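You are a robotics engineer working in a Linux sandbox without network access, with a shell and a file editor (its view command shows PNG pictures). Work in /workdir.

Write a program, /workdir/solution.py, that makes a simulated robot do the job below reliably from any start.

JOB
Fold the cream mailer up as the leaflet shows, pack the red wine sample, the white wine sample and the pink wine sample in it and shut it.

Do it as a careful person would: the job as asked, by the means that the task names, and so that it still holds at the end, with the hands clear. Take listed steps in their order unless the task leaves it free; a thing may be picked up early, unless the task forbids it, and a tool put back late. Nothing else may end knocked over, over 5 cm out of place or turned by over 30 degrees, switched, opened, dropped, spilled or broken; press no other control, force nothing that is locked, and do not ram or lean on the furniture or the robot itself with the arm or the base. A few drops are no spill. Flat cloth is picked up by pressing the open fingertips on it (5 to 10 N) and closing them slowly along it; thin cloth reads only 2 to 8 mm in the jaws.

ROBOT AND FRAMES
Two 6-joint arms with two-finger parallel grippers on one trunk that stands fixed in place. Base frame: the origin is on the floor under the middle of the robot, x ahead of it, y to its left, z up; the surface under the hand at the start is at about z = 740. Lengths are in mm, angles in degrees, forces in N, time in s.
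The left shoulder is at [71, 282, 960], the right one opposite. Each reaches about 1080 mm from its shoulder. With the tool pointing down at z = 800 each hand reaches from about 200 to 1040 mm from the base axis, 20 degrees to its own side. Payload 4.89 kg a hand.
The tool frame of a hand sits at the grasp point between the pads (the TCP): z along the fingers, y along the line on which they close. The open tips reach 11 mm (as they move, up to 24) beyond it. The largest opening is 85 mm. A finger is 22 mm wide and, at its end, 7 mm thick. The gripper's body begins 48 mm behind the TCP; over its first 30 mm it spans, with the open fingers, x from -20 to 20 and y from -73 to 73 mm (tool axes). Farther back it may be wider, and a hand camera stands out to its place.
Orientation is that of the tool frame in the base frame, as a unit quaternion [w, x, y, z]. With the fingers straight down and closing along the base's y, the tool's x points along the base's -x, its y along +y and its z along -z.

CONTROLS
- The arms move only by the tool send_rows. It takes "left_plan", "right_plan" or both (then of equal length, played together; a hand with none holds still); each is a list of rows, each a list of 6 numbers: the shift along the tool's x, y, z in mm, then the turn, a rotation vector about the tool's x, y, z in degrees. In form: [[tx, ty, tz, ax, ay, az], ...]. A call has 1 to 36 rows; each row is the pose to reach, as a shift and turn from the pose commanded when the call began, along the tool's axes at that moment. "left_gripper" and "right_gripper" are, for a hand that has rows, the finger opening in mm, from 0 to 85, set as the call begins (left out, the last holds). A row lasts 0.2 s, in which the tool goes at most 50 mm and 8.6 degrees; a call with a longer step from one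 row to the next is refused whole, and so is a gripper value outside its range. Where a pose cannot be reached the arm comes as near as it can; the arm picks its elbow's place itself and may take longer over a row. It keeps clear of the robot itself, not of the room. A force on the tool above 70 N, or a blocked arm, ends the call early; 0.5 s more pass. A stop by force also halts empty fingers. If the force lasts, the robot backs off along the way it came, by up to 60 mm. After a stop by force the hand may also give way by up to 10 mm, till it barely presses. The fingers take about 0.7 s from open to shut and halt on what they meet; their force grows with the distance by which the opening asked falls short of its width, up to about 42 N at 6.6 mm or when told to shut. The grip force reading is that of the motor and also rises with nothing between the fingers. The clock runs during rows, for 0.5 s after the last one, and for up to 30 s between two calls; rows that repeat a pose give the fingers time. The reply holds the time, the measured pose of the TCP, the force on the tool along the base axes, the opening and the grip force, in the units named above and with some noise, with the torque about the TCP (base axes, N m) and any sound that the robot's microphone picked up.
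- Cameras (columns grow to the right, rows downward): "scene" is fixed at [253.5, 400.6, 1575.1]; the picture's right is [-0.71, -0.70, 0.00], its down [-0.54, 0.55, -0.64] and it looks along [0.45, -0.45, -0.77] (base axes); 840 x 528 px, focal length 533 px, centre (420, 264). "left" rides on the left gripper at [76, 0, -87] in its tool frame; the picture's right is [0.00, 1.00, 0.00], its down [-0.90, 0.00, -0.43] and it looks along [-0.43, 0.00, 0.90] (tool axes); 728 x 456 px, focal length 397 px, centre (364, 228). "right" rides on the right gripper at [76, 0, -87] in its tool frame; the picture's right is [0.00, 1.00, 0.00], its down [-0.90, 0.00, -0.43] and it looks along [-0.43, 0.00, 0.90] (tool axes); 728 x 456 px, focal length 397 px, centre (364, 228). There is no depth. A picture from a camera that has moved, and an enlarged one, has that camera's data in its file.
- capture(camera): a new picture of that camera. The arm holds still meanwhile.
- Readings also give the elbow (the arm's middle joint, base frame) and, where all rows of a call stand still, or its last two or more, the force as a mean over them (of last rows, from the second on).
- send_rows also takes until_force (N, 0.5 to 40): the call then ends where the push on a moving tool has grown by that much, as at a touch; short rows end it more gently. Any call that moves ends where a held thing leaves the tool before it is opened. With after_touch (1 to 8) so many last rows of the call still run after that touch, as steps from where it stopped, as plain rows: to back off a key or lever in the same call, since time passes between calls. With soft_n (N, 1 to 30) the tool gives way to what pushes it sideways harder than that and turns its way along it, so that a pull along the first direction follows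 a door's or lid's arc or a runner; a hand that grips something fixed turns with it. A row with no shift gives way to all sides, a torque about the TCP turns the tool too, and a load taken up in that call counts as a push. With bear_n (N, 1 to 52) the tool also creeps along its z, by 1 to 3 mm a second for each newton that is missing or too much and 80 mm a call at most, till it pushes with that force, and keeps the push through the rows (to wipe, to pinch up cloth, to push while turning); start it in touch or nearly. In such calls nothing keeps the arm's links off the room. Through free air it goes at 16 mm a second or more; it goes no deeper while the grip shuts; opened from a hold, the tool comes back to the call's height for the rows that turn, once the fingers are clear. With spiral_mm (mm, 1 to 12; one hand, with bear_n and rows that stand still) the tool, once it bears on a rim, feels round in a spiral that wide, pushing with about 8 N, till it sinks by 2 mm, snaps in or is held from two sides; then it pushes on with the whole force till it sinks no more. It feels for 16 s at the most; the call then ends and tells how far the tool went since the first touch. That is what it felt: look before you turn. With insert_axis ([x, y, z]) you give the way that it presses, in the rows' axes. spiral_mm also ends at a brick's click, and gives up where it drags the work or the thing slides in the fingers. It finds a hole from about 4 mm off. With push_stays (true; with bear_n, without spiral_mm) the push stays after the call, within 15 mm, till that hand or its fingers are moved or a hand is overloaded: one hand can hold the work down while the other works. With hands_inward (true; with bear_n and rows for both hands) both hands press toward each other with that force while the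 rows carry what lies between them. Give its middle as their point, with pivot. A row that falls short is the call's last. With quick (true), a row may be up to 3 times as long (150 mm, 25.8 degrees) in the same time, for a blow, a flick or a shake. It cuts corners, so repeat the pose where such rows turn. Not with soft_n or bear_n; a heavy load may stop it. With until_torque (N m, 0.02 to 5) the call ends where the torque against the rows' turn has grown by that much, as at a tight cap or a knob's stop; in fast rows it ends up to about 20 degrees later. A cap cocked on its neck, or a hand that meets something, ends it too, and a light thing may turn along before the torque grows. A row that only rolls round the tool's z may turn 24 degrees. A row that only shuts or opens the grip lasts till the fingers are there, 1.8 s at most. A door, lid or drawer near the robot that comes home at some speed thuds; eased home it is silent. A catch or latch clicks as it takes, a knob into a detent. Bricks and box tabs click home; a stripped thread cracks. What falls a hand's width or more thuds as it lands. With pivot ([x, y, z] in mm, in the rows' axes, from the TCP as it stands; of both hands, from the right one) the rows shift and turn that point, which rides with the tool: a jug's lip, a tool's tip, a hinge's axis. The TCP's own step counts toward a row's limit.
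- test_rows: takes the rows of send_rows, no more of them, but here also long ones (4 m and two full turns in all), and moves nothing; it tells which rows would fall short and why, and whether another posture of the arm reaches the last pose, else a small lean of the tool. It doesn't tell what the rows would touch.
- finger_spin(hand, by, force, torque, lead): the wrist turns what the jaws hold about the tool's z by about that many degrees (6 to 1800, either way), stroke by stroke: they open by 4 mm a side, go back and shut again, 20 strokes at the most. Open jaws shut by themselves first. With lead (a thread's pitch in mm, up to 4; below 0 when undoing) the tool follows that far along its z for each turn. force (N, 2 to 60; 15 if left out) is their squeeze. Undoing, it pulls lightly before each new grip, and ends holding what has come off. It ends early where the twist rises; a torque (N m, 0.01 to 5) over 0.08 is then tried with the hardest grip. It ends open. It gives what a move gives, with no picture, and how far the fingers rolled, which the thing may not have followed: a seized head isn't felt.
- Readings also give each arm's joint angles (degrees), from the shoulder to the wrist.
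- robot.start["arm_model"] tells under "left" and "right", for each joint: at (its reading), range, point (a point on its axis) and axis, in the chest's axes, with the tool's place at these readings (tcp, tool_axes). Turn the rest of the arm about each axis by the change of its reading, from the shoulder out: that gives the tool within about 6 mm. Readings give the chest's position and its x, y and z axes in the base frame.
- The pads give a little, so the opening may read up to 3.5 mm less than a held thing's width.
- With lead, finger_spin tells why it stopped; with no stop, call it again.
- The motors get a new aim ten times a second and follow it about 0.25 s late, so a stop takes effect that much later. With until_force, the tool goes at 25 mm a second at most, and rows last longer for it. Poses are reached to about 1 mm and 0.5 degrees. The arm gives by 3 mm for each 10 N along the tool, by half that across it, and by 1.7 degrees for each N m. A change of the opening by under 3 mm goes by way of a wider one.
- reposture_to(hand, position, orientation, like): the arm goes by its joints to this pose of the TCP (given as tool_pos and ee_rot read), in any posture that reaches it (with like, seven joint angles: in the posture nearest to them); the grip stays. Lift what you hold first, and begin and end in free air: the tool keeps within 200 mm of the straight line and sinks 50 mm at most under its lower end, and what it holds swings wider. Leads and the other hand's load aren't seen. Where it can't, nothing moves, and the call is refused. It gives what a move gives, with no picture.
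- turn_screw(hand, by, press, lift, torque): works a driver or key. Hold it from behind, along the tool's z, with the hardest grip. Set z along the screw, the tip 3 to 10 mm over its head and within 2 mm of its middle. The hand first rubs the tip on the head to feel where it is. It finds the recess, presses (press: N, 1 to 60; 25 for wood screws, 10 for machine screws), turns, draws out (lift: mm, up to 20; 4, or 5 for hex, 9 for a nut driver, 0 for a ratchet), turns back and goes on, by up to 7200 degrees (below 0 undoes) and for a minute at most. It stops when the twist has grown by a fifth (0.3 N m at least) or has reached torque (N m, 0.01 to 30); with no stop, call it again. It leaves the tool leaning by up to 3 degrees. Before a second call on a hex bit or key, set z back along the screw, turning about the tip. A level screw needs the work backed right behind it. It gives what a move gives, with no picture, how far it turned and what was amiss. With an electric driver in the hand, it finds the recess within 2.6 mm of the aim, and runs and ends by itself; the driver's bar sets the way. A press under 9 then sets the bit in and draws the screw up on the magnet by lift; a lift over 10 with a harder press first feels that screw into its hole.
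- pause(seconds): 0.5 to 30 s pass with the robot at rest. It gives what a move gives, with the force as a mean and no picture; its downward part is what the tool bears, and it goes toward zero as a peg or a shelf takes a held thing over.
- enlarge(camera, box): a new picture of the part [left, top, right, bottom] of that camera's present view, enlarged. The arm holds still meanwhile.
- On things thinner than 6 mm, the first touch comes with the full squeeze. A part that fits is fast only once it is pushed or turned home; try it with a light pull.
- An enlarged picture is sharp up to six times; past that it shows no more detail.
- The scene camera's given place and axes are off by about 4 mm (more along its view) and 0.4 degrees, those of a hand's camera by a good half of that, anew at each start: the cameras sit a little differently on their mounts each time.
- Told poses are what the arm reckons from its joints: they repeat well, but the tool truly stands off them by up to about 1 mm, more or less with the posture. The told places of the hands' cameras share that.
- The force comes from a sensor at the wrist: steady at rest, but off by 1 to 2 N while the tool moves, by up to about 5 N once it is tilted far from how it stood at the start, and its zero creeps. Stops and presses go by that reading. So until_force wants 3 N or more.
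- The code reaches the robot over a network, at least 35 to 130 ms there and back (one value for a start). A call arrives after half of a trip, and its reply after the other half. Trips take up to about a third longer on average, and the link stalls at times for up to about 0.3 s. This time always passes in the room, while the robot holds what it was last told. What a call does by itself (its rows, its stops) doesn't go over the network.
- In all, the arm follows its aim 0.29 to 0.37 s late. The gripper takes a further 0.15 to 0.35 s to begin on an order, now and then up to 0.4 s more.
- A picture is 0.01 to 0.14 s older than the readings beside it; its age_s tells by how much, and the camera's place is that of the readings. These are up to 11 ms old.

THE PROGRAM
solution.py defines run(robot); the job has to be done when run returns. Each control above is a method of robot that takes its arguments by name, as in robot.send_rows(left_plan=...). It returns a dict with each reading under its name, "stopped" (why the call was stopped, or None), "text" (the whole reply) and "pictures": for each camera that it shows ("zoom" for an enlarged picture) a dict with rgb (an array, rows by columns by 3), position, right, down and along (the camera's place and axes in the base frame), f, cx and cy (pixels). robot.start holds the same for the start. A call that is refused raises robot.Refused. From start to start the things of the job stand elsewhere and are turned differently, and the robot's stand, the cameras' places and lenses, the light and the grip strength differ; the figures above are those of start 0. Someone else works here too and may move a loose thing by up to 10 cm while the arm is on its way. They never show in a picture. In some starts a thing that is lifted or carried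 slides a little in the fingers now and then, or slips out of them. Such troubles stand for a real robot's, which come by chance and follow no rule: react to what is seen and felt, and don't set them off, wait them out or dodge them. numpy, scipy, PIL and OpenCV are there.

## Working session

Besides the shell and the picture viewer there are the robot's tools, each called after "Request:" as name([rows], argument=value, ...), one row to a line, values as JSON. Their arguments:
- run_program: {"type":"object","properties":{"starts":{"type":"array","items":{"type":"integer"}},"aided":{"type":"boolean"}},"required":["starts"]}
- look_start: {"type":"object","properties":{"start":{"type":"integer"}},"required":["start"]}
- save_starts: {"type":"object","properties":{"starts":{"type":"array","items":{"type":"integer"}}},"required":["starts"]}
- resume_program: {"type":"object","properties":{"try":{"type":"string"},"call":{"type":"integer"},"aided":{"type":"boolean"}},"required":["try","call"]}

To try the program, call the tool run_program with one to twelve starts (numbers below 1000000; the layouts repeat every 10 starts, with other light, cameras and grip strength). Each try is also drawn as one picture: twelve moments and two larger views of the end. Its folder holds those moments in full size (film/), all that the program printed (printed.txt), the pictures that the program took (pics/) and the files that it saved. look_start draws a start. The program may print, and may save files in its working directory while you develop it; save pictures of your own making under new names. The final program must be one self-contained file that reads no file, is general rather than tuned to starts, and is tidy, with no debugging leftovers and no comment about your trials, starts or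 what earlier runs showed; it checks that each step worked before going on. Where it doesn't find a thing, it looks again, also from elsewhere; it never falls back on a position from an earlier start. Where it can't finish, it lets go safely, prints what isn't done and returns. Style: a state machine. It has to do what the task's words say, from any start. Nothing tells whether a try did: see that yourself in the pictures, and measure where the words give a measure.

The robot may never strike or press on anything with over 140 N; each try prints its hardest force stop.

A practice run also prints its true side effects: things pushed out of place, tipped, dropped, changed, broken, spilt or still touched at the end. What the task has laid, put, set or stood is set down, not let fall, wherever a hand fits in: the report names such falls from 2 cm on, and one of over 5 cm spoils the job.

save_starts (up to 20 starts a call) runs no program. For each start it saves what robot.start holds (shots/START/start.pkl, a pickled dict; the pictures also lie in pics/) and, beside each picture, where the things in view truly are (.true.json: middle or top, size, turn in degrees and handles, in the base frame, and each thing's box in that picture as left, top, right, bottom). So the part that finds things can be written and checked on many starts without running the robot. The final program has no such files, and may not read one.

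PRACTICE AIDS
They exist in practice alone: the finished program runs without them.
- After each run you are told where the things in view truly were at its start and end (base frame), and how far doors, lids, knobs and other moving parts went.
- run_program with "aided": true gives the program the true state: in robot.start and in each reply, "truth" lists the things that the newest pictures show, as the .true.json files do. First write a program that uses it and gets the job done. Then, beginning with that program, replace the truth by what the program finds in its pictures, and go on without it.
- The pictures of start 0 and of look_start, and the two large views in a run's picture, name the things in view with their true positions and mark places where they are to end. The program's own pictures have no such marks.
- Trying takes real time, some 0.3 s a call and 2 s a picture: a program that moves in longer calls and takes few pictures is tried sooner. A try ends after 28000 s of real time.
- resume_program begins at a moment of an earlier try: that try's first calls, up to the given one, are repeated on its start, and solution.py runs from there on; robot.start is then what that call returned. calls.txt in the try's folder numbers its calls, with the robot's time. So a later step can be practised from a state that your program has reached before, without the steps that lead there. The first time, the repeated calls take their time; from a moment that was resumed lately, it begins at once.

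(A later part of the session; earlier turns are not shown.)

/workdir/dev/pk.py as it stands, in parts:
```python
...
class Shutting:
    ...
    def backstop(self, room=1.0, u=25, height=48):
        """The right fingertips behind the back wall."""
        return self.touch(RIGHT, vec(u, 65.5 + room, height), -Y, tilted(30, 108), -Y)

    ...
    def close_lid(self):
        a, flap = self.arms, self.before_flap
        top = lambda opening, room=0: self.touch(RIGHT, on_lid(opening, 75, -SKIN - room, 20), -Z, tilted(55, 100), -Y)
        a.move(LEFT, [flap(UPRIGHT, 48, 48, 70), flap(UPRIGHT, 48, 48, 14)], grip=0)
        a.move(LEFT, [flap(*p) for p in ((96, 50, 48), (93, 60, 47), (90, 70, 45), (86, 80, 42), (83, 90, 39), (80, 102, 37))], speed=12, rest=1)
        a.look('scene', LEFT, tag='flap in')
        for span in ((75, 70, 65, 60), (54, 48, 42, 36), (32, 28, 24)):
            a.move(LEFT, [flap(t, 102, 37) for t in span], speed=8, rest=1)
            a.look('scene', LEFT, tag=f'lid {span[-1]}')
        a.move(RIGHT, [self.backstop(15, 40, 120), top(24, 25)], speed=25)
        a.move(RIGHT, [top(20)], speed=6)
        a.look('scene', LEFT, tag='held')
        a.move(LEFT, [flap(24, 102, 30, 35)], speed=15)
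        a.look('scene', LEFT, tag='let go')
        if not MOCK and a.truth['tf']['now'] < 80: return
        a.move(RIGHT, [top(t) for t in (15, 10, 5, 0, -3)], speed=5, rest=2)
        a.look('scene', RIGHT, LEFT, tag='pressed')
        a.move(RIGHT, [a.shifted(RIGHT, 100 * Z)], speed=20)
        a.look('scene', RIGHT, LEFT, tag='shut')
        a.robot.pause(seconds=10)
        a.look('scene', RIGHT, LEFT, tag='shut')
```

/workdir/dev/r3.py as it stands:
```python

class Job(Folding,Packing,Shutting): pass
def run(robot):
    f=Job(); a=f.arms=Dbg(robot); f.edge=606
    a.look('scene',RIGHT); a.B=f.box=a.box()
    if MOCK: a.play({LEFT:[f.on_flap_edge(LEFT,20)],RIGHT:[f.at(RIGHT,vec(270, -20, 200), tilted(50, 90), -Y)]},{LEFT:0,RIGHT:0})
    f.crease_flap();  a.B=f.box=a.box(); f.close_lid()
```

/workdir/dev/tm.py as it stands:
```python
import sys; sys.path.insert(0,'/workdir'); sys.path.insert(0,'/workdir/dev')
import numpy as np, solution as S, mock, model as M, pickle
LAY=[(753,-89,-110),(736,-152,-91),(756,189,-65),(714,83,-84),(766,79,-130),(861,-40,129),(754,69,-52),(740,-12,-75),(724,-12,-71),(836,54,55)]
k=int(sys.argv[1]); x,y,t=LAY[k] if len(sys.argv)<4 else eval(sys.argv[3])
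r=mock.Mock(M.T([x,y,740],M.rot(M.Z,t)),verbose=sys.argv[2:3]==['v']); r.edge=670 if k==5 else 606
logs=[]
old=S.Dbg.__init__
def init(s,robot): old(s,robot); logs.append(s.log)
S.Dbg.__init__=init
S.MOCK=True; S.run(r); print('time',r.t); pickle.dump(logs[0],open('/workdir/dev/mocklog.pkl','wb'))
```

View /workdir/pics/leaf.png

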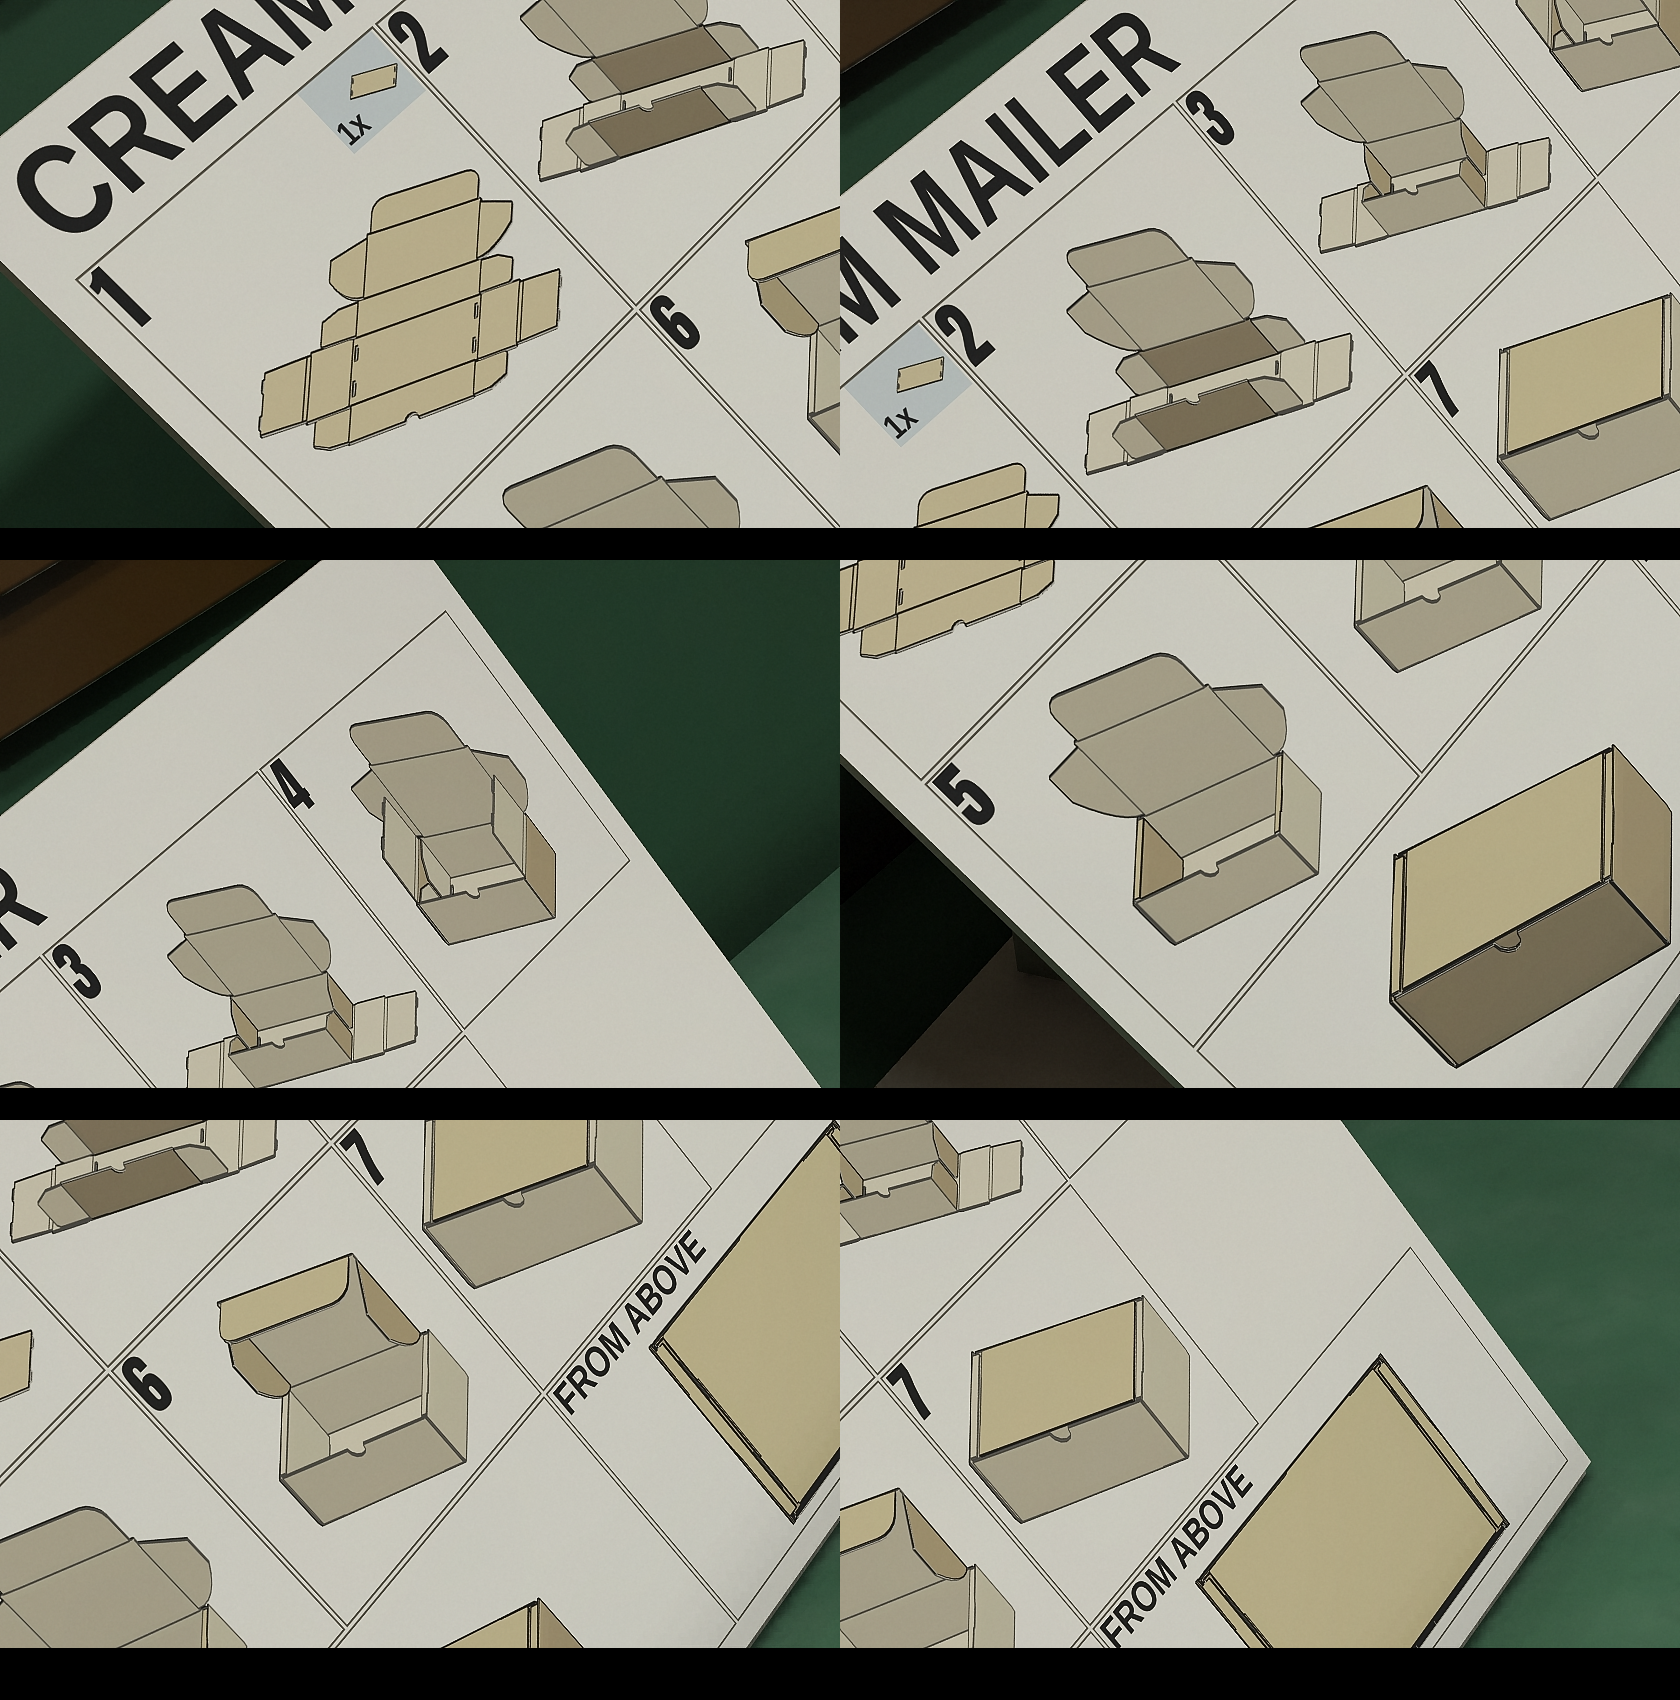

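```bash
cd /workdir; tail -30 runs/027_start3/printed.txt; ls runs/027_start3 runs/027_start3/pics; sed -n 180,192p runs/026_start3/calls.txt | cut -c1-200
```

```text
#2 LOOK  bw=83 lbe=90 lfe=90 lid=-0 liw=99 llw=86 low=90 lwt=80 rlw=85 rwt=80 tf=0 ([730.0, 64.0, 742.0], -90.0, 0)
#3 t=363.9 (18) | l[-20.2  37.8 178.3] F[-0.8 -0.5  0.2] g3.1 | r[270.6 -20.1 200.1] F[-0.9  1.2  0.9] g0.0 
#5 LOOK flap bent bw=84 fw=83 lbe=90 lfe=90 lid=12 liw=99 llw=86 low=90 lwt=80 rlw=85 tf=87 ([734.0, 64.0, 741.0], -90.0, 0)
#6 t=366.8 (28) | l[-19.8  64.1 194.9] F[ 0.1 -0.6  3.6] g2.8 | r[270.7 -20.2 200.2] F[-0.9  0.7  1.1] g0.0 
#7 t=369.1 (32) | l[-20.3  63.3 195.7] F[-1.3 -0.6 -0.2] g34.7 | r[270.6 -20.1 200.1] F[-1.2  0.4  1.3] g0.0 
#8 t=370.3 (33) | l[-57.1  17.2 249.7] F[-0.7 -0.7 -0.7] g34.7 | r[270.5 -20.  199.9] F[-0.8  0.9  1.1] g0.0 
#10 LOOK flap bw=84 fw=83 lbe=90 lfe=90 lid=1 liw=99 llw=86 low=90 lwt=80 rlw=85 rwt=80 tf=44 ([734.0, 63.0, 741.0], -90.0, 0)
#11 t=374.2 (40) | l[ -4.3  68.2 228.7] F[-1.   0.2  0.5] g0.0 | r[ 54.3  98.6 140.5] F[-0.6  1.1  1.4] g0.0 
#12 t=378.2 (47) | l[  0.3  10.  175.4] F[-2.2  0.   5.4] g0.0 | r[ 52.2  78.2 148. ] F[-0.8  1.1  1.5] g0.0 
#14 LOOK flap in bw=84 lid=16 llw=86 lwt=80 rbe=90 rfe=90 riw=99 rlw=85 row=90 rwt=80 tf=92 ([734.0, 63.0, 741.0], -90.0, 0)
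#15 t=380.3 (54) | l[  0.5 -11.4 162.2] F[-1.8 -0.2  4.9] g0.0 | r[ 50.3  60.7 132. ] F[-1.   1.2  1.5] g0.0 
#17 LOOK lid 76 bw=84 lid=28 llw=86 lwt=80 rbe=90 rfe=90 riw=99 rlw=85 row=90 rwt=80 tf=91 ([734.0, 63.0, 741.0], -90.0, 0)
#18 t=382.7 (61) | l[ -0.  -33.8 139.5] F[-1.8 -1.7  3.8] g0.0 | r[ 48.9  52.2 113.2] F[-1.   0.7  1.3] g0.0 
#20 LOOK lid 60 bw=84 fw=83 lid=43 llw=87 rbe=90 rfe=90 riw=99 rlw=87 row=90 rwt=80 tf=91 ([734.0, 63.0, 741.0], -90.0, 0)
#21 t=385.6 (70) | l[ -0.4 -52.9  95.6] F[-1.3 -2.   1.6] g0.0 | r[49.3 40.7 96.5] F[-0.9  1.4  1.6] g0.0 
#23 LOOK lid 36 bw=84 fw=83 lid=67 llw=88 rbe=90 rfe=90 riw=99 rlw=88 row=90 rwt=80 tf=77 ([745.0, 63.0, 741.0], -91.0, 0)
#24 t=387.9 (77) | l[ -0.6 -55.   75.7] F[-0.8 -2.3  0.6] g0.0 | r[49.8 35.9 90. ] F[-0.3  1.   2. ] g0.0 
#26 LOOK lid 26 bw=84 fw=83 lfe=90 lid=76 llw=89 rbe=90 rfe=90 riw=99 rlw=89 row=90 rwt=80 tf=72 ([749.0, 63.0, 741.0], -92.0, 0)
#27 t=389.6 (82) | l[ -1.1 -88.2  87.5] F[-0.8 -0.7 -0.6] g0.0 | r[49.9 36.1 90.5] F[-1.4  2.2  3.5] g0.0 
#29 LOOK let go bw=84 fw=83 lfe=90 lid=75 llw=89 rbe=90 rfe=90 riw=99 rlw=89 row=90 rwt=80 tf=53 ([749.0, 63.0, 741.0], -92.0, 0)
#30 t=394.9 (95) | l[-20.3 -29.7 129.9] F[-0.8 -0.1  0.6] g0.0 | r[50.5 22.7 75.9] F[0.  3.  7.8] g0.0 
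#31 t=396.0 (98) | l[-20.3 -29.8  80.8] F[-1.2  0.4  2.8] g0.0 | r[50.5 22.6 75.1] F[0.5 1.5 6.2] g0.0 
#32 t=398.0 (102) | l[-20.2 -29.7  68.7] F[-1.2  0.8 10.2] g0.0 | r[49.3 21.5 72.8] F[-0.7  0.8  1.3] g0.0 
#35 LOOK pressed bw=86 fw=83 lfe=90 lid=95 liw=99 llw=89 lwt=80 rbe=90 rfe=90 riw=99 rlw=89 row=90 rwt=80 tf=-16 ([745.0, 61.0, 741.0], -94.0, 0)
#36 t=400.2 (109) | l[-20.2 -30.4 163.5] F[-1.1  0.   0.2] g0.0 | r[ 49.6  21.4 172.4] F[-1.3  0.9  0.8] g0.0 
#39 LOOK shut fw=83 lfe=90 lid=58 llw=88 lwt=80 rbe=90 rfe=90 riw=99 rlw=88 row=90 rwt=80 tf=4 ([745.0, 61.0, 741.0], -94.0, 0)
#42 LOOK shut fw=83 lid=58 llw=88 lwt=80 rbe=90 rfe=90 riw=99 rlw=88 row=90 rwt=80 tf=4 ([745.0, 61.0, 741.0], -94.0, 0)
runs/027_start3:
calls.txt
film
film.png
log.pkl
pics
printed.txt
solution.py

runs/027_start3/pics:
229_right.json
229_right.png
230_scene.json
230_scene.png
231_right.json
231_right.png
233_scene.json
233_scene.png
234_right.json
234_right.png
238_scene.json
238_scene.png
239_right.json
239_right.png
242_scene.json
242_scene.png
243_left.json
243_left.png
245_scene.json
245_scene.png
246_left.json
246_left.png
248_scene.json
248_scene.png
249_left.json
249_left.png
251_scene.json
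251_scene.png
252_left.json
252_left.png
254_scene.json
254_scene.png
255_left.json
255_left.png
257_scene.json
257_scene.png
258_left.json
258_left.png
262_scene.json
262_scene.png
263_right.json
263_right.png
264_left.json
264_left.png
266_scene.json
266_scene.png
267_right.json
267_right.png
268_left.json
268_left.png
270_scene.json
270_scene.png
271_right.json
271_right.png
272_left.json
272_left.png
180 340.4 s send_rows
181 344.6 s send_rows
182 346.3 s send_rows
183 350.1 s send_rows
184 354.9 s send_rows
185 358.3 s send_rows
186 358.4 s capture
187 358.6 s capture
188 362.7 s send_rows
189 362.9 s capture
190 363.0 s capture
191 365.2 s send_rows
192 368.0 s send_rows
```

```bash
cd /workdir/dev; sed -i 's/tilted(30, 108), -Y)/tilted(30, 115), -Y)/; s/(32, 28, 24)):/(32, 28, 25)):/; s/flap(24, 102, 30, 35)/flap(25, 102, 30, 35)/' pk.py; ./mk.sh core.py dbg.py st.py pk.py r3.py; python3 tm.py 3 v "(730,64,-90)"; python3 dr.py mocklog.pkl; A=fw=83,bw=83,lbe=90,lfe=90,rbe=90,rfe=90,liw=99,riw=99,lwt=80,rwt=80,low=90,row=90,llw=85,rlw=85; python3 dr.py mocklog.pkl 2:$A,lid=0,tf=48 3:$A,lid=17,tf=102 6:$A,lid=72,tf=102 7:$A,lid=74,tf=102
```

```text
#2 LOOK   ([np.float64(730.0), np.float64(64.0), np.float64(740.0)], np.float64(-89.99999999999999), 0)
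#3 t=3 left+right 12rows D=727 q5=50 q6=84 dq=8 gg=289 aa=354 tab=198 arm=284 q3=100 
#4 t=6 right 10rows D=795 q5=34 q6=34 dq=20 gg=96 aa=147 tab=34 arm=86 q3=84 
#5 t=7 right 3rows D=790 q5=34 q6=18 dq=2 gg=94 aa=143 tab=34 arm=86 q3=34 
#6 t=12 left 21rows D=699 q5=60 q6=91 dq=12 gg=94 aa=145 tab=109 arm=15 q3=106 <<<<
#8 LOOK flap bent  ([np.float64(730.0), np.float64(64.0), np.float64(740.0)], np.float64(-89.99999999999999), 0)
#9 t=14 left 8rows D=531 q5=65 q6=90 dq=11 gg=94 aa=150 tab=118 arm=39 q3=105 
#10 t=15 left 3rows D=531 q5=65 q6=85 dq=0 gg=96 aa=150 tab=175 arm=207 q3=99 
#11 t=16 left 2rows D=505 q5=62 q6=87 dq=6 gg=136 aa=187 tab=202 arm=236 q3=108 
#13 LOOK flap  ([np.float64(730.0), np.float64(64.0), np.float64(740.0)], np.float64(-89.99999999999999), 0)
#14 t=18 left 7rows D=754 q5=65 q6=86 dq=18 gg=94 aa=124 tab=229 arm=306 q3=99 
#15 t=21 left 13rows D=696 q5=72 q6=77 dq=2 gg=88 aa=124 tab=170 arm=281 q3=79 
#17 LOOK flap in  ([np.float64(730.0), np.float64(64.0), np.float64(740.0)], np.float64(-89.99999999999999), 0)
#18 t=24 left 9rows D=627 q5=72 q6=76 dq=5 gg=90 aa=134 tab=142 arm=250 q3=94 
#20 LOOK lid 60  ([np.float64(730.0), np.float64(64.0), np.float64(740.0)], np.float64(-89.99999999999999), 0)
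#21 t=26 left 9rows D=541 q5=75 q6=76 dq=6 gg=99 aa=155 tab=93 arm=176 q3=112 
#23 LOOK lid 36  ([np.float64(730.0), np.float64(64.0), np.float64(740.0)], np.float64(-89.99999999999999), 0)
#24 t=28 left 6rows D=454 q5=83 q6=77 dq=5 gg=118 aa=176 tab=69 arm=153 q3=114 
#26 LOOK lid 25  ([np.float64(730.0), np.float64(64.0), np.float64(740.0)], np.float64(-89.99999999999999), 0)
#27 t=30 right 7rows D=796 q5=34 q6=20 dq=19 gg=56 aa=101 tab=58 arm=110 q3=70 
#28 t=32 right 6rows D=667 q5=55 q6=14 dq=1 gg=32 aa=84 tab=96 arm=191 q3=74 
#30 LOOK held  ([np.float64(730.0), np.float64(64.0), np.float64(740.0)], np.float64(-89.99999999999999), 0)
#31 t=33 left 3rows D=434 q5=86 q6=77 dq=2 gg=42 aa=90 tab=73 arm=999 q3=119 
#33 LOOK let go  ([np.float64(730.0), np.float64(64.0), np.float64(740.0)], np.float64(-89.99999999999999), 0)
#34 t=36 right 11rows D=652 q5=55 q6=14 dq=0 gg=43 aa=101 tab=66 arm=161 q3=76 
#37 LOOK pressed  ([np.float64(730.0), np.float64(64.0), np.float64(740.0)], np.float64(-89.99999999999999), 0)
#38 t=37 right 5rows D=663 q5=55 q6=14 dq=2 gg=49 aa=101 tab=86 arm=181 q3=75 
#41 LOOK shut  ([np.float64(730.0), np.float64(64.0), np.float64(740.0)], np.float64(-89.99999999999999), 0)
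#44 LOOK shut  ([np.float64(730.0), np.float64(64.0), np.float64(740.0)], np.float64(-89.99999999999999), 0)
time 37.199999999999996
0 2 
1 8 flap bent
2 13 flap
3 17 flap in
4 20 lid 60
5 23 lid 36
6 26 lid 25
7 30 held
8 33 let go
9 37 pressed
10 41 shut
11 44 shut
flap | l D482 q[  3  24 108 176  62  87] | r D782 q[ 8 74 34 80 34 18] bw:pad0.2 lid:spr3.7 | grips 176 arms 224
flap in | l D632 q[ 14  36  79 124  72  76] tf:pad0.7 | r D782 q[ 8 74 34 80 34 18] bw:pad0.2 lid:spr5.4 | grips 89 arms 131
lid 25 | l D443 q[ 20  45 114 212  86  77] fw:back2.2 tf:pad1.6 | r D782 q[ 8 74 34 80 34 18] bw:pad0.2 | grips 119 arms 182
held | l D443 q[ 20  45 114 212  86  77] fw:back2.2 tf:pad2.0 | r D654 q[ 15  47  74 124  55 -14] lid:pad-1.4 | grips 32 arms 84
```

Request:
resume_program(try="026_start3", call=187, aided=true)

```text
start 3: the program ran to its end; ended at 412 s after 44 calls; force stops 0; side effects: none; picture: runs/028_start3/film.png
truly, at the start (base frame, mm): cream mailer middle [714.0, 83.0, 741.0], turned -84.0 degrees; red wine sample middle [801.0, 374.0, 748.0], turned -155.0 degrees; cream mailer inside top [718.0, 84.0, 743.0], turned -84.0 degrees; white wine sample middle [1004.0, 289.0, 748.0], turned -152.0 degrees; pink wine sample middle [980.0, -104.0, 748.0], turned -32.0 degrees; cream mailer left front ear middle [611.0, 198.0, 741.0], turned to -0.0 degrees (shut 90.0, open 0.0); cream mailer left inner wall middle [691.0, 289.0, 741.0], turned to 0.0 degrees (shut 90.0, open 0.0); cream mailer left wall top middle [695.0, 254.0, 741.0], turned to 0.0 degrees (shut 90.0, open 0.0); cream mailer left outer wall middle [699.0, 218.0, 741.0], turned to -0.0 degrees (shut 90.0, open 0.0); cream mailer right front ear middle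 [639.0, -52.0, 741.0], turned to -0.0 degrees (shut 90.0, open 0.0); cream mailer right inner wall middle [737.0, -123.0, 741.0], turned to 0.0 degrees (shut 90.0, open 0.0); cream mailer right wall top middle [734.0, -88.0, 741.0], turned to 0.0 degrees (shut 90.0, open 0.0); cream mailer front wall middle [624.0, 73.0, 741.0], turned to 0.0 degrees (shut 90.0, open 0.0); cream mailer left back ear middle [789.0, 218.0, 741.0], turned to 0.0 degrees (shut 90.0, open 0.0); cream mailer right outer wall middle [730.0, -52.0, 741.0], turned to -0.0 degrees (shut 90.0, open 0.0); cream mailer right back ear middle [818.0, -32.0, 741.0], turned to 0.0 degrees (shut 90.0, open 0.0)
truly, at the end (base frame, mm): cream mailer middle [737.0, 63.0, 741.0], turned -90.0 degrees; cream mailer front wall middle [675.0, 63.0, 774.0], turned to 83.4 degrees (shut 90.0, open 0.0); cream mailer tuck flap middle [686.0, 63.0, 773.0], turned to 79.9 degrees (shut 90.0, open 0.0); cream mailer lid middle [746.0, 63.0, 804.0], turned to 98.7 degrees (shut 90.0, open 0.0); cream mailer right front ear middle [701.0, -38.0, 775.0], turned to 89.5 degrees (shut 90.0, open 0.0); cream mailer right wall top middle [737.0, -38.0, 807.0], turned to 80.4 degrees (shut 90.0, open 0.0); cream mailer right inner wall middle [737.0, -34.0, 776.0], turned to 98.9 degrees (shut 90.0, open 0.0); cream mailer right lid wing middle [747.0, -30.0, 780.0], turned to 89.1 degrees (shut 90.0, open 0.0); cream mailer right outer wall middle [737.0, -41.0, 774.0], turned to 89.6 degrees (shut 90.0, open 0.0); cream mailer left front ear middle [701.0, 163.0, 775.0], turned to 89.5 degrees (shut 90.0, open 0.0); cream mailer left wall top middle [737.0, 163.0, 807.0], turned to 80.4 degrees (shut 90.0, open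 0.0); cream mailer back wall middle [800.0, 63.0, 774.0], turned to 83.6 degrees (shut 90.0, open 0.0); cream mailer right back ear middle [774.0, -38.0, 775.0], turned to 89.5 degrees (shut 90.0, open 0.0); cream mailer left inner wall middle [737.0, 159.0, 776.0], turned to 98.9 degrees (shut 90.0, open 0.0); cream mailer left lid wing middle [747.0, 155.0, 780.0], turned to 89.1 degrees (shut 90.0, open 0.0); cream mailer left outer wall middle [737.0, 166.0, 774.0], turned to 89.6 degrees (shut 90.0, open 0.0)
truly, parts that move: cream mailer left front ear turns from 90 (shut) to 0 (open) degrees: -0 at the start, -0 to 89.5 on the way, 89.5 at the end; cream mailer left inner wall turns from 90 (shut) to 0 (open) degrees: 0 at the start, 0 to 98.9 on the way, 98.9 at the end; cream mailer left wall top turns from 90 (shut) to 0 (open) degrees: 0 at the start, 0 to 80.4 on the way, 80.4 at the end; cream mailer left outer wall turns from 90 (shut) to 0 (open) degrees: -0 at the start, -0 to 89.6 on the way, 89.6 at the end; cream mailer right front ear turns from 90 (shut) to 0 (open) degrees: -0 at the start, -0 to 89.5 on the way, 89.5 at the end; cream mailer right inner wall turns from 90 (shut) to 0 (open) degrees: 0 at the start, 0 to 98.9 on the way, 98.9 at the end; cream mailer right wall top turns from 90 (shut) to 0 (open) degrees: 0 at the start, 0 to 80.4 on the way, 80.4 at the end; cream mailer front wall turns from 90 (shut) to 0 (open) degrees: 0 at the start, 0 to 83.4 on the way, 83.4 at the end
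 l[-58.   13.6 247.6] F[-1.3 -0.4 -0.1] g34.7 | r[22.1 76.9 44.1] F[-0.5  0.4  1.8] g0.0 
#12 LOOK flap bw=84 fw=83 lid=0 llw=86 rbe=90 rfe=90 riw=99 rlw=85 row=90 rwt=80 tf=48 ([730.0, 64.0, 741.0], -90.0, 0)
#13 t=377.1 (49) | l[ 28.2  65.3 227.9] F[-0.9  0.2  0.5] g0.0 | r[22.1 76.9 44.1] F[-0.9  0.8  0.7] g0.0 
#14 t=380.6 (56) | l[ 31.4   3.8 170.4] F[-2.6 -0.4  5.6] g0.0 | r[22.4 77.  44.2] F[-0.8  0.9  1.7] g0.0 
#16 LOOK flap in bw=84 fw=83 lid=19 llw=86 rbe=90 rfe=90 riw=99 rlw=85 row=90 rwt=80 tf=95 ([730.0, 63.0, 741.0], -90.0, 0)
#17 t=383.4 (65) | l[ 31.5 -28.  143.8] F[-1.  -0.9  4.3] g0.0 | r[22.4 76.9 44.2] F[-0.6  0.7  1.5] g0.0 
#19 LOOK lid 60 bw=84 fw=83 lid=39 llw=87 rbe=90 rfe=90 riw=99 rlw=87 row=90 rwt=80 tf=95 ([730.0, 63.0, 741.0], -90.0, 0)
#20 t=386.3 (74) | l[ 31.1 -52.2  98.7] F[-1.4 -2.8  2.5] g0.0 | r[22.4 77.2 44.1] F[-0.9  0.8  1.1] g0.0 
#22 LOOK lid 36 bw=84 fw=83 lid=63 llw=88 rbe=90 rfe=90 riw=99 rlw=88 row=90 rwt=80 tf=93 ([731.0, 63.0, 741.0], -90.0, 0)
#23 t=388.7 (82) | l[ 31.2 -55.5  76.6] F[-1.7 -3.   1.6] g0.0 | r[22.3 77.3 44.2] F[-0.9  2.4  1.1] g0.0 
#25 LOOK lid 25 bw=84 fw=83 lfe=90 lid=74 llw=88 rbe=90 rfe=90 riw=99 rlw=88 row=90 rwt=80 tf=92 ([732.0, 64.0, 741.0], -90.0, 0)
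#26 t=391.1 (90) | l[ 31.2 -54.9  76.2] F[-1.  -1.1 -0.3] g0.0 | r[ 14.6   4.8 124. ] F[-1.2  0.4  0.8] g0.0 
#27 t=393.1 (94) | l[ 31.2 -54.5  75.8] F[-1.2 -0.9 -0.6] g0.0 | r[14.7 -7.3 97.1] F[-1.8  2.5  3.7] g0.0 
#29 LOOK held bw=84 fw=83 lid=79 llw=89 lwt=80 rbe=90 riw=99 rlw=89 row=90 rwt=80 tf=90 ([738.0, 63.0, 741.0], -90.0, 0)
#30 t=395.1 (100) | l[ 31.4 -87.8  90.3] F[-0.9 -0.7 -0.7] g0.0 | r[14.7 -7.5 96.9] F[-1.2  0.9  4.7] g0.0 
#32 LOOK let go bw=84 fw=83 lid=79 llw=89 rbe=90 rfe=90 riw=99 rlw=89 row=90 rwt=80 tf=90 ([737.0, 63.0, 741.0], -90.0, 0)
#33 t=398.3 (109) | l[ 31.5 -87.7  90.1] F[-1.6 -0.7 -0.7] g0.0 | r[ 14.9 -12.4  66.7] F[-1.   0.5  4. ] g0.0 
#36 LOOK pressed bw=84 fw=83 lbe=90 lfe=90 lid=99 liw=99 llw=89 low=90 lwt=80 rbe=90 rfe=90 riw=99 rlw=89 row=90 rwt=80 tf=80 ([737.0, 63.0, 741.0], -90.0, 0)
#37 t=400.5 (116) | l[ 31.5 -87.7  90.1] F[-1.1 -0.6 -0.3] g0.0 | r[ 14.4 -12.6 165.8] F[-1.2  0.4  0.9] g0.0 
#40 LOOK shut bw=84 fw=83 lbe=90 lfe=90 lid=99 liw=99 llw=89 low=90 lwt=80 rbe=90 rfe=90 riw=99 rlw=89 row=90 rwt=80 tf=80 ([737.0, 63.0, 741.0], -90.0, 0)
#43 LOOK shut bw=84 fw=83 lfe=90 lid=99 liw=99 llw=89 low=90 lwt=80 rbe=90 rfe=90 riw=99 rlw=89 row=90 rwt=80 tf=80 ([737.0, 63.0, 741.0], -90.0, 0)
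```

```bash
cd /workdir; cat runs/028_start3/printed.txt | cut -c1-220 | head -14; grep -i -n "heard\|click" runs/028_start3/printed.txt; ls runs/028_start3/pics | tr '\n' ' '
```

```text
#2 LOOK  bw=83 lbe=90 lfe=90 lid=-0 liw=99 llw=86 low=90 lwt=80 rlw=85 rwt=80 tf=0 ([730.0, 64.0, 742.0], -90.0, 0)
#3 t=361.7 (10) | l[-20.4  81.9 198.8] F[-0.3  0.4  1.9] g2.8 | r[21.9 89.7 44. ] F[-0.9  1.1  1.9] g0.0 
#4 t=363.1 (14) | l[-20.4  81.9 198.9] F[-1.2  0.2  1. ] g2.8 | r[22.4 76.7 44.2] F[-0.9  1.3  1.5] g0.0 
#5 t=368.1 (28) | l[-20.1  44.4 178.3] F[ 0.4 -1.7  0.7] g3.1 | r[22.3 77.2 44.1] F[-1.3  1.9  1.2] g0.0 
#7 LOOK flap bent bw=84 lid=8 llw=86 lwt=80 rbe=90 rfe=90 riw=99 rlw=85 row=90 rwt=80 tf=93 ([731.0, 64.0, 741.0], -90.0, 0)
#8 t=370.7 (38) | l[-20.2  64.4 194.3] F[ 0.1 -0.3  4. ] g3.1 | r[22.3 76.9 44.3] F[-1.   0.9  1.5] g0.0 
#9 t=373.5 (43) | l[-20.7  63.5 195.2] F[-1.5 -0.8 -0.2] g34.7 | r[22.3 77.  44.2] F[-1.2  1.3  1.6] g0.0 
#10 t=374.7 (44) | l[-58.   13.6 247.6] F[-1.3 -0.4 -0.1] g34.7 | r[22.1 76.9 44.1] F[-0.5  0.4  1.8] g0.0 
#12 LOOK flap bw=84 fw=83 lid=0 llw=86 rbe=90 rfe=90 riw=99 rlw=85 row=90 rwt=80 tf=48 ([730.0, 64.0, 741.0], -90.0, 0)
#13 t=377.1 (49) | l[ 28.2  65.3 227.9] F[-0.9  0.2  0.5] g0.0 | r[22.1 76.9 44.1] F[-0.9  0.8  0.7] g0.0 
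#14 t=380.6 (56) | l[ 31.4   3.8 170.4] F[-2.6 -0.4  5.6] g0.0 | r[22.4 77.  44.2] F[-0.8  0.9  1.7] g0.0 
#16 LOOK flap in bw=84 fw=83 lid=19 llw=86 rbe=90 rfe=90 riw=99 rlw=85 row=90 rwt=80 tf=95 ([730.0, 63.0, 741.0], -90.0, 0)
#17 t=383.4 (65) | l[ 31.5 -28.  143.8] F[-1.  -0.9  4.3] g0.0 | r[22.4 76.9 44.2] F[-0.6  0.7  1.5] g0.0 
#19 LOOK lid 60 bw=84 fw=83 lid=39 llw=87 rbe=90 rfe=90 riw=99 rlw=87 row=90 rwt=80 tf=95 ([730.0, 63.0, 741.0], -90.0, 0)
230_right.json 230_right.png 231_scene.json 231_scene.png 232_right.json 232_right.png 236_scene.json 236_scene.png 237_right.json 237_right.png 241_scene.json 241_scene.png 242_right.json 242_right.png 245_scene.json 245_scene.png 246_left.json 246_left.png 248_scene.json 248_scene.png 249_left.json 249_left.png 251_scene.json 251_scene.png 252_left.json 252_left.png 254_scene.json 254_scene.png 255_left.json 255_left.png 258_scene.json 258_scene.png 259_left.json 259_left.png 261_scene.json 261_scene.png 262_left.json 262_left.png 264_scene.json 264_scene.png 265_right.json 265_right.png 266_left.json 266_left.png 268_scene.json 268_scene.png 269_right.json 269_right.png 270_left.json 270_left.png 272_scene.json 272_scene.png 273_right.json 273_right.png 274_left.json 274_left.png 
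```

View /workdir/runs/028_start3/film.png

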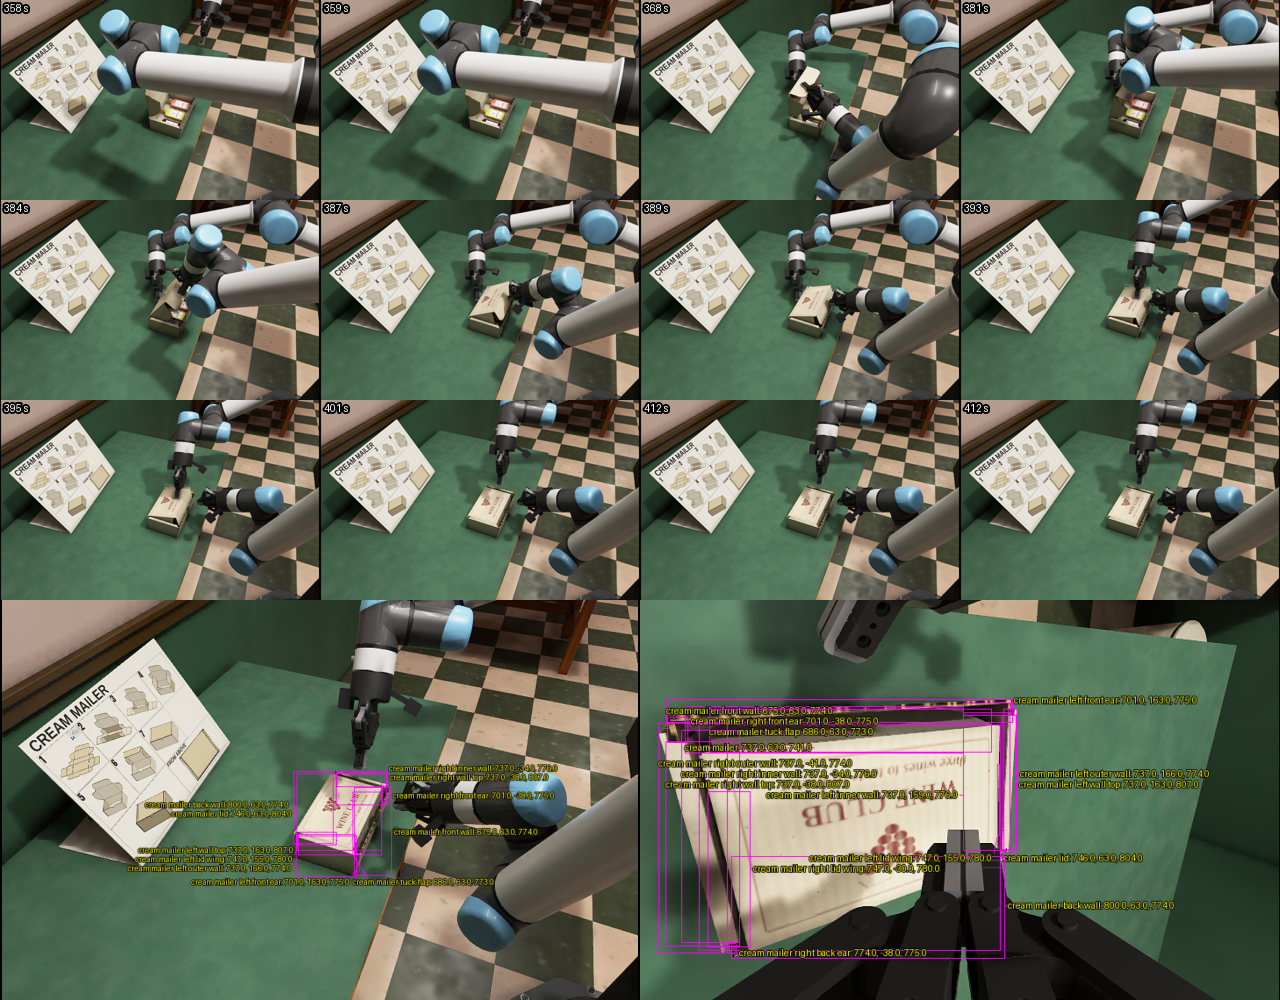

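```bash
cd /workdir; for d in runs/016* runs/017* runs/018*; do echo $d; stat -c '%y %n' $d/solution.py $d/printed.txt $d/film.png; tail -2 $d/printed.txt | cut -c1-150; done; ls shots/0 shots/0/pics; cat dev/lib0.py; cat dev/rect.py; cat dev/mont.py
```

```text
runs/016_start3
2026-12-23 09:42:41.230973153 +0000 runs/016_start3/solution.py
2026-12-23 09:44:23.137615127 +0000 runs/016_start3/printed.txt
1970-01-01 00:00:00.000000000 +0000 runs/016_start3/film.png
#30 t=54.9 (97) | l[-11.8 -33.8   9. ] F[-0.9 -6.7  2.3] g17.7 | r[207.8  97.6 159.3] F[-2.2 -1.4  0. ] g0.0 ['stopped in row 3 (left hand): the held 
#33 LOOK ABORT bw=71 fw=1 lbe=-1 lfe=-0 lid=1 liw=-0 llw=0 low=0 lwt=-0 rbe=1 riw=-0 rlw=5 row=0 ([607.0, 50.0, 743.0], -91.0, 28)
runs/016_start9
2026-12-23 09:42:41.902456317 +0000 runs/016_start9/solution.py
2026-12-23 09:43:16.970607262 +0000 runs/016_start9/printed.txt
1970-01-01 00:00:00.000000000 +0000 runs/016_start9/film.png
    raise Setback('no edge of the blank can be pushed round')
<run_path>.Setback: no edge of the blank can be pushed round
runs/017_start3
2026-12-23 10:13:06.299876967 +0000 runs/017_start3/solution.py
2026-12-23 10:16:15.101529263 +0000 runs/017_start3/printed.txt
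1970-01-01 00:00:00.000000000 +0000 runs/017_start3/film.png
#45 t=91.4 (186) | l[-200.1   -0.9   89.2] F[-1.1 -0.4  0.3] g0.0 | r[27.9 17.   2.3] F[ 0.8 -2.8 26.5] g52.4 
#46 LOOK ear bw=59 fw=63 lbe=79 lfe=83 lid=-14 liw=-0 low=0 lwt=1 rbe=0 rfe=-1 row=0 ([638.0, 79.0, 741.0], -81.0, 0)
runs/017_start9
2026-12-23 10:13:07.058696977 +0000 runs/017_start9/solution.py
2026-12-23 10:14:55.257532849 +0000 runs/017_start9/printed.txt
1970-01-01 00:00:00.000000000 +0000 runs/017_start9/film.png
#29 t=54.2 (105) | l[-142.9  -39.5  129.9] F[-0.  -0.1 -0.4] g0.0 | r[191.9 -57.7 130.2] F[ 0.5  0.6 -0.3] g0.0 
#31 LOOK shoved bw=-0 lbe=0 liw=0 llw=0 low=-0 lwt=0 rbe=0 riw=0 rlw=0 row=-0 rwt=0 ([637.0, 62.0, 742.0], -90.0, 0)
runs/018_start3
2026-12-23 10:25:53.349566916 +0000 runs/018_start3/solution.py
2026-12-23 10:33:34.613482580 +0000 runs/018_start3/printed.txt
1970-01-01 00:00:00.000000000 +0000 runs/018_start3/film.png
#91 t=220.5 (456) | l[-270.7  -60.4  210.2] F[-0.8  0.2  0.6] g0.0 | r[102.8   1.7  37.3] F[ 0.5 -0.1 22. ] g87.1 
#93 LOOK ears 8 bw=77 fw=90 lfe=86 lid=-2 liw=1 rbe=82 rfe=86 riw=1 rlw=-2 row=39 rwt=1 ([641.0, 63.0, 741.0], -91.0, 0)
shots/0:
pics
start.pkl

shots/0/pics:
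000_left.json
000_left.png
000_left.true.json
000_right.json
000_right.png
000_right.true.json
000_scene.json
000_scene.png
000_scene.true.json
import numpy as np, json, pickle, time
from scipy.spatial.transform import Rotation as Rot
np.set_printoptions(precision=1, suppress=True, linewidth=200)
def q2R(q): return Rot.from_quat([q[1],q[2],q[3],q[0]]).as_matrix()
def unit(v):
    v=np.asarray(v,float); return v/np.linalg.norm(v)
def rot(axis,deg): return Rot.from_rotvec(unit(axis)*np.radians(deg)).as_matrix()
X,Y,Z=np.eye(3)
def frame(z,x):
    z=unit(z); x=unit(np.asarray(x,float)-z*np.dot(x,z)); return np.c_[x,np.cross(z,x),z]
def T(p,R=np.eye(3)):
    M=np.eye(4); M[:3,:3]=R; M[:3,3]=p; return M
inv=np.linalg.inv
def mix(A,B,s,pt=(0,0,0)):
    pt=np.asarray(pt,float)
    R=A[:3,:3]@Rot.from_rotvec(Rot.from_matrix(A[:3,:3].T@B[:3,:3]).as_rotvec()*s).as_matrix()
    a=A[:3,3]+A[:3,:3]@pt; b=B[:3,3]+B[:3,:3]@pt
    return T(a+(b-a)*s-R@pt,R)
def dist(A,B): return np.linalg.norm(A[:3,3]-B[:3,3]), np.degrees(Rot.from_matrix(A[:3,:3].T@B[:3,:3]).magnitude())
def cosd(a): return np.cos(np.radians(a))
def sind(a): return np.sin(np.radians(a))
def V(*a): return np.array(a,float)
class Bot:
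    def __init__(s,robot):
        s.robot=robot; s.r=robot.start; s.cmd={h:s.pose(h) for h in('left','right')}; s.truth={}; s.note(robot.start); s.n=0; s.t0=time.time(); s.B=np.eye(4)
    def pose(s,h): return T(s.r[h+'_tool_pos'],q2R(s.r[h+'_ee_rot']))
    def note(s,r):
        s.fresh={t['name'].replace('cream mailer ','').replace('cream mailer','base'):t for t in r.get('truth') or []}
        s.truth.update(s.fresh)
    def box(s):
        m=s.truth['base']; return T([m['centre'][0],m['centre'][1],740],rot(Z,m['yaw']))
    def look(s,*cams,tag=''):
        F={}
        for c in cams:
            r=s.robot.capture(camera=c); s.n+=1; s.note(r); F.update(s.fresh)
        ab=lambda n:''.join(w[0] for w in n.split())+('' if n!='lid' else 'id')
        b=F.get('base')
        print(f'#{s.n} ({time.time()-s.t0:.0f}) LOOK',tag,' '.join(f"{ab(n)}={t['now']:.0f}" for n,t in sorted(F.items()) if 'now' in t), b and (b['centre'],b['yaw'],b['tilt']))
        return r
    def play(s,paths,grip={},v=40,w=7,hold=0,tag='',**kw):
        cur={h:s.cmd[h] for h in paths}; rows={h:[] for h in paths}
        paths={h:(p if isinstance(p,list) else [p]) for h,p in paths.items()}
        for i in range(max(map(len,paths.values()))):
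            nxt={h:p[min(i,len(p)-1)] for h,p in paths.items()}
            n=max(1,int(np.ceil(max(max(dist(cur[h],nxt[h])[0]/v,dist(cur[h],nxt[h])[1]/w) for h in paths)-1e-6)))
            for h in paths: rows[h]+=[mix(cur[h],nxt[h],(k+1)/n) for k in range(n)]
            cur=nxt
        for h in paths: rows[h]+=[rows[h][-1]]*hold
        N=len(next(iter(rows.values())))
        for a in range(0,N,36):
            args=dict(kw)
            for h in paths:
                I=inv(s.cmd[h]); L=[]
                for P in rows[h][a:a+36]:
                    D=I@P; L.append([float(x) for x in np.r_[D[:3,3],Rot.from_matrix(D[:3,:3]).as_rotvec(degrees=True)]])
                args[h+'_plan']=L
                if h in grip and a==0: args[h+'_gripper']=grip[h]
            s.r=r=s.robot.send_rows(**args); s.n+=1
            extra=[l for l in r['text'].split('\n') if not any(l.startswith(k) for k in('time_s','left_','right_','chest','left joints allow','right joints allow'))]
            odd=r['stopped'] or any('out of reach' in l for l in extra) or 'bear_n' in kw or 'soft_n' in kw
            for h in paths: s.cmd[h]=s.pose(h) if odd else rows[h][a:a+36][-1]
            s.show(('left','right'),tag,extra)
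            if r['stopped']: break
        return r
    def show(s,hs,tag,extra=''):
        r=s.r; Bi=inv(s.B); o=f"#{s.n} t={r['time_s']} ({time.time()-s.t0:.0f}) {tag}"
        for h in hs:
            P=s.pose(h); o+=f" | {h[0]} tip{(Bi@P@[0,0,TIP,1])[:3]} F{Bi[:3,:3]@r[h+'_force']} g{r[h+'_finger_gap']} e{Bi[:3,:3]@(P[:3,3]-s.cmd[h][:3,3])}"
        print(o,[e[:60] if e.startswith('stopped') else e for e in extra] or '')
    def go(s,h,path,g=None,**kw): return s.play({h:path},{} if g is None else {h:g},**kw)
    def tip(s,p,z,x,pt=None):
        R=frame(z,x); pt=V(0,0,TIP) if pt is None else np.asarray(pt,float)
        return s.B@T(np.asarray(p,float)-R@pt,R)
    def shifted(s,h,d): return T(s.B[:3,:3]@np.asarray(d,float))@s.cmd[h]
TIP=24.0
import numpy as np,cv2,json
def load(f):
    j=json.load(open(f[:-4]+'.json')); p={k:(np.array(v) if isinstance(v,list) else v) for k,v in j.items()}
    p['rgb']=cv2.imread(f)[:,:,::-1].copy(); return p
def proj(p,P):
    d=P-p['position']; z=d@p['along']
    return np.stack([p['cx']+p['f']*(d@p['right'])/z,p['cy']+p['f']*(d@p['down'])/z],-1)
def rect(p,c,yaw,u0,u1,v0,v1,s,z=742.5):
    u,v=np.meshgrid(np.arange(u0,u1,1/s),np.arange(v1,v0,-1/s)); a=np.radians(yaw)
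    P=np.stack([c[0]+u*np.cos(a)-v*np.sin(a),c[1]+u*np.sin(a)+v*np.cos(a),0*u+z],-1)
    q=proj(p,P).astype(np.float32)
    return cv2.remap(p['rgb'],q[...,0]-.5,q[...,1]-.5,cv2.INTER_CUBIC)
def grid(im,u0,u1,v0,v1,s):
    o=im.copy()
    for u in range(u0,u1,10): cv2.line(o,(int((u-u0)*s),0),(int((u-u0)*s),9999),(255,0,0) if u%50==0 else (0,0,255),1)
    for v in range(v0,v1,10): cv2.line(o,(0,int((v1-v)*s)),(9999,int((v1-v)*s)),(255,0,0) if v%50==0 else (0,0,255),1)
    o=cv2.addWeighted(im,.65,o,.35,0)
    for u in range(u0,u1,10):
        if u%50==0: cv2.putText(o,str(u),(int((u-u0)*s),14),0,.5,(255,0,255),1)
    for v in range(v0,v1,10):
        if v%50==0: cv2.putText(o,str(v),(0,int((v1-v)*s)),0,.5,(255,0,255),1)
    return o
if __name__=='__main__':
    d='runs/003_start3/pics/'
    a=(-250,20,-140,130,4); A=grid(rect(load(d+'002_left.png'),(714,83),-83.7,*a),*a)
    a=(-160,110,100,310,4); B=grid(rect(load(d+'005_left.png'),(714,83),-83.7,*a),*a)
    cv2.imwrite('pics/m.png',np.vstack([B,A])[:,:,::-1])
import sys,glob
from PIL import Image,ImageDraw
# mont.py out cols scale files...
out,cols,sc=sys.argv[1],int(sys.argv[2]),float(sys.argv[3]); fs=sys.argv[4:]
ims=[Image.open(f).convert('RGB') for f in fs]
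w=int(max(i.width for i in ims)*sc); h=int(max(i.height for i in ims)*sc)
W=Image.new('RGB',(w*cols,h*((len(ims)+cols-1)//cols)))
for k,(f,i) in enumerate(zip(fs,ims)):
    i=i.resize((int(i.width*sc),int(i.height*sc)),Image.LANCZOS); ImageDraw.Draw(i).text((4,4),f.split('/')[-1][:-4],fill=(255,255,0),font_size=16)
    W.paste(i,((k%cols)*w,(k//cols)*h))
W.save('/workdir/pics/'+out+'.png')
```

```bash
cd /workdir; python3 dev/mont.py m 3 0.72 shots/[0-9]/pics/000_scene.png
```

```text
(no output)
```

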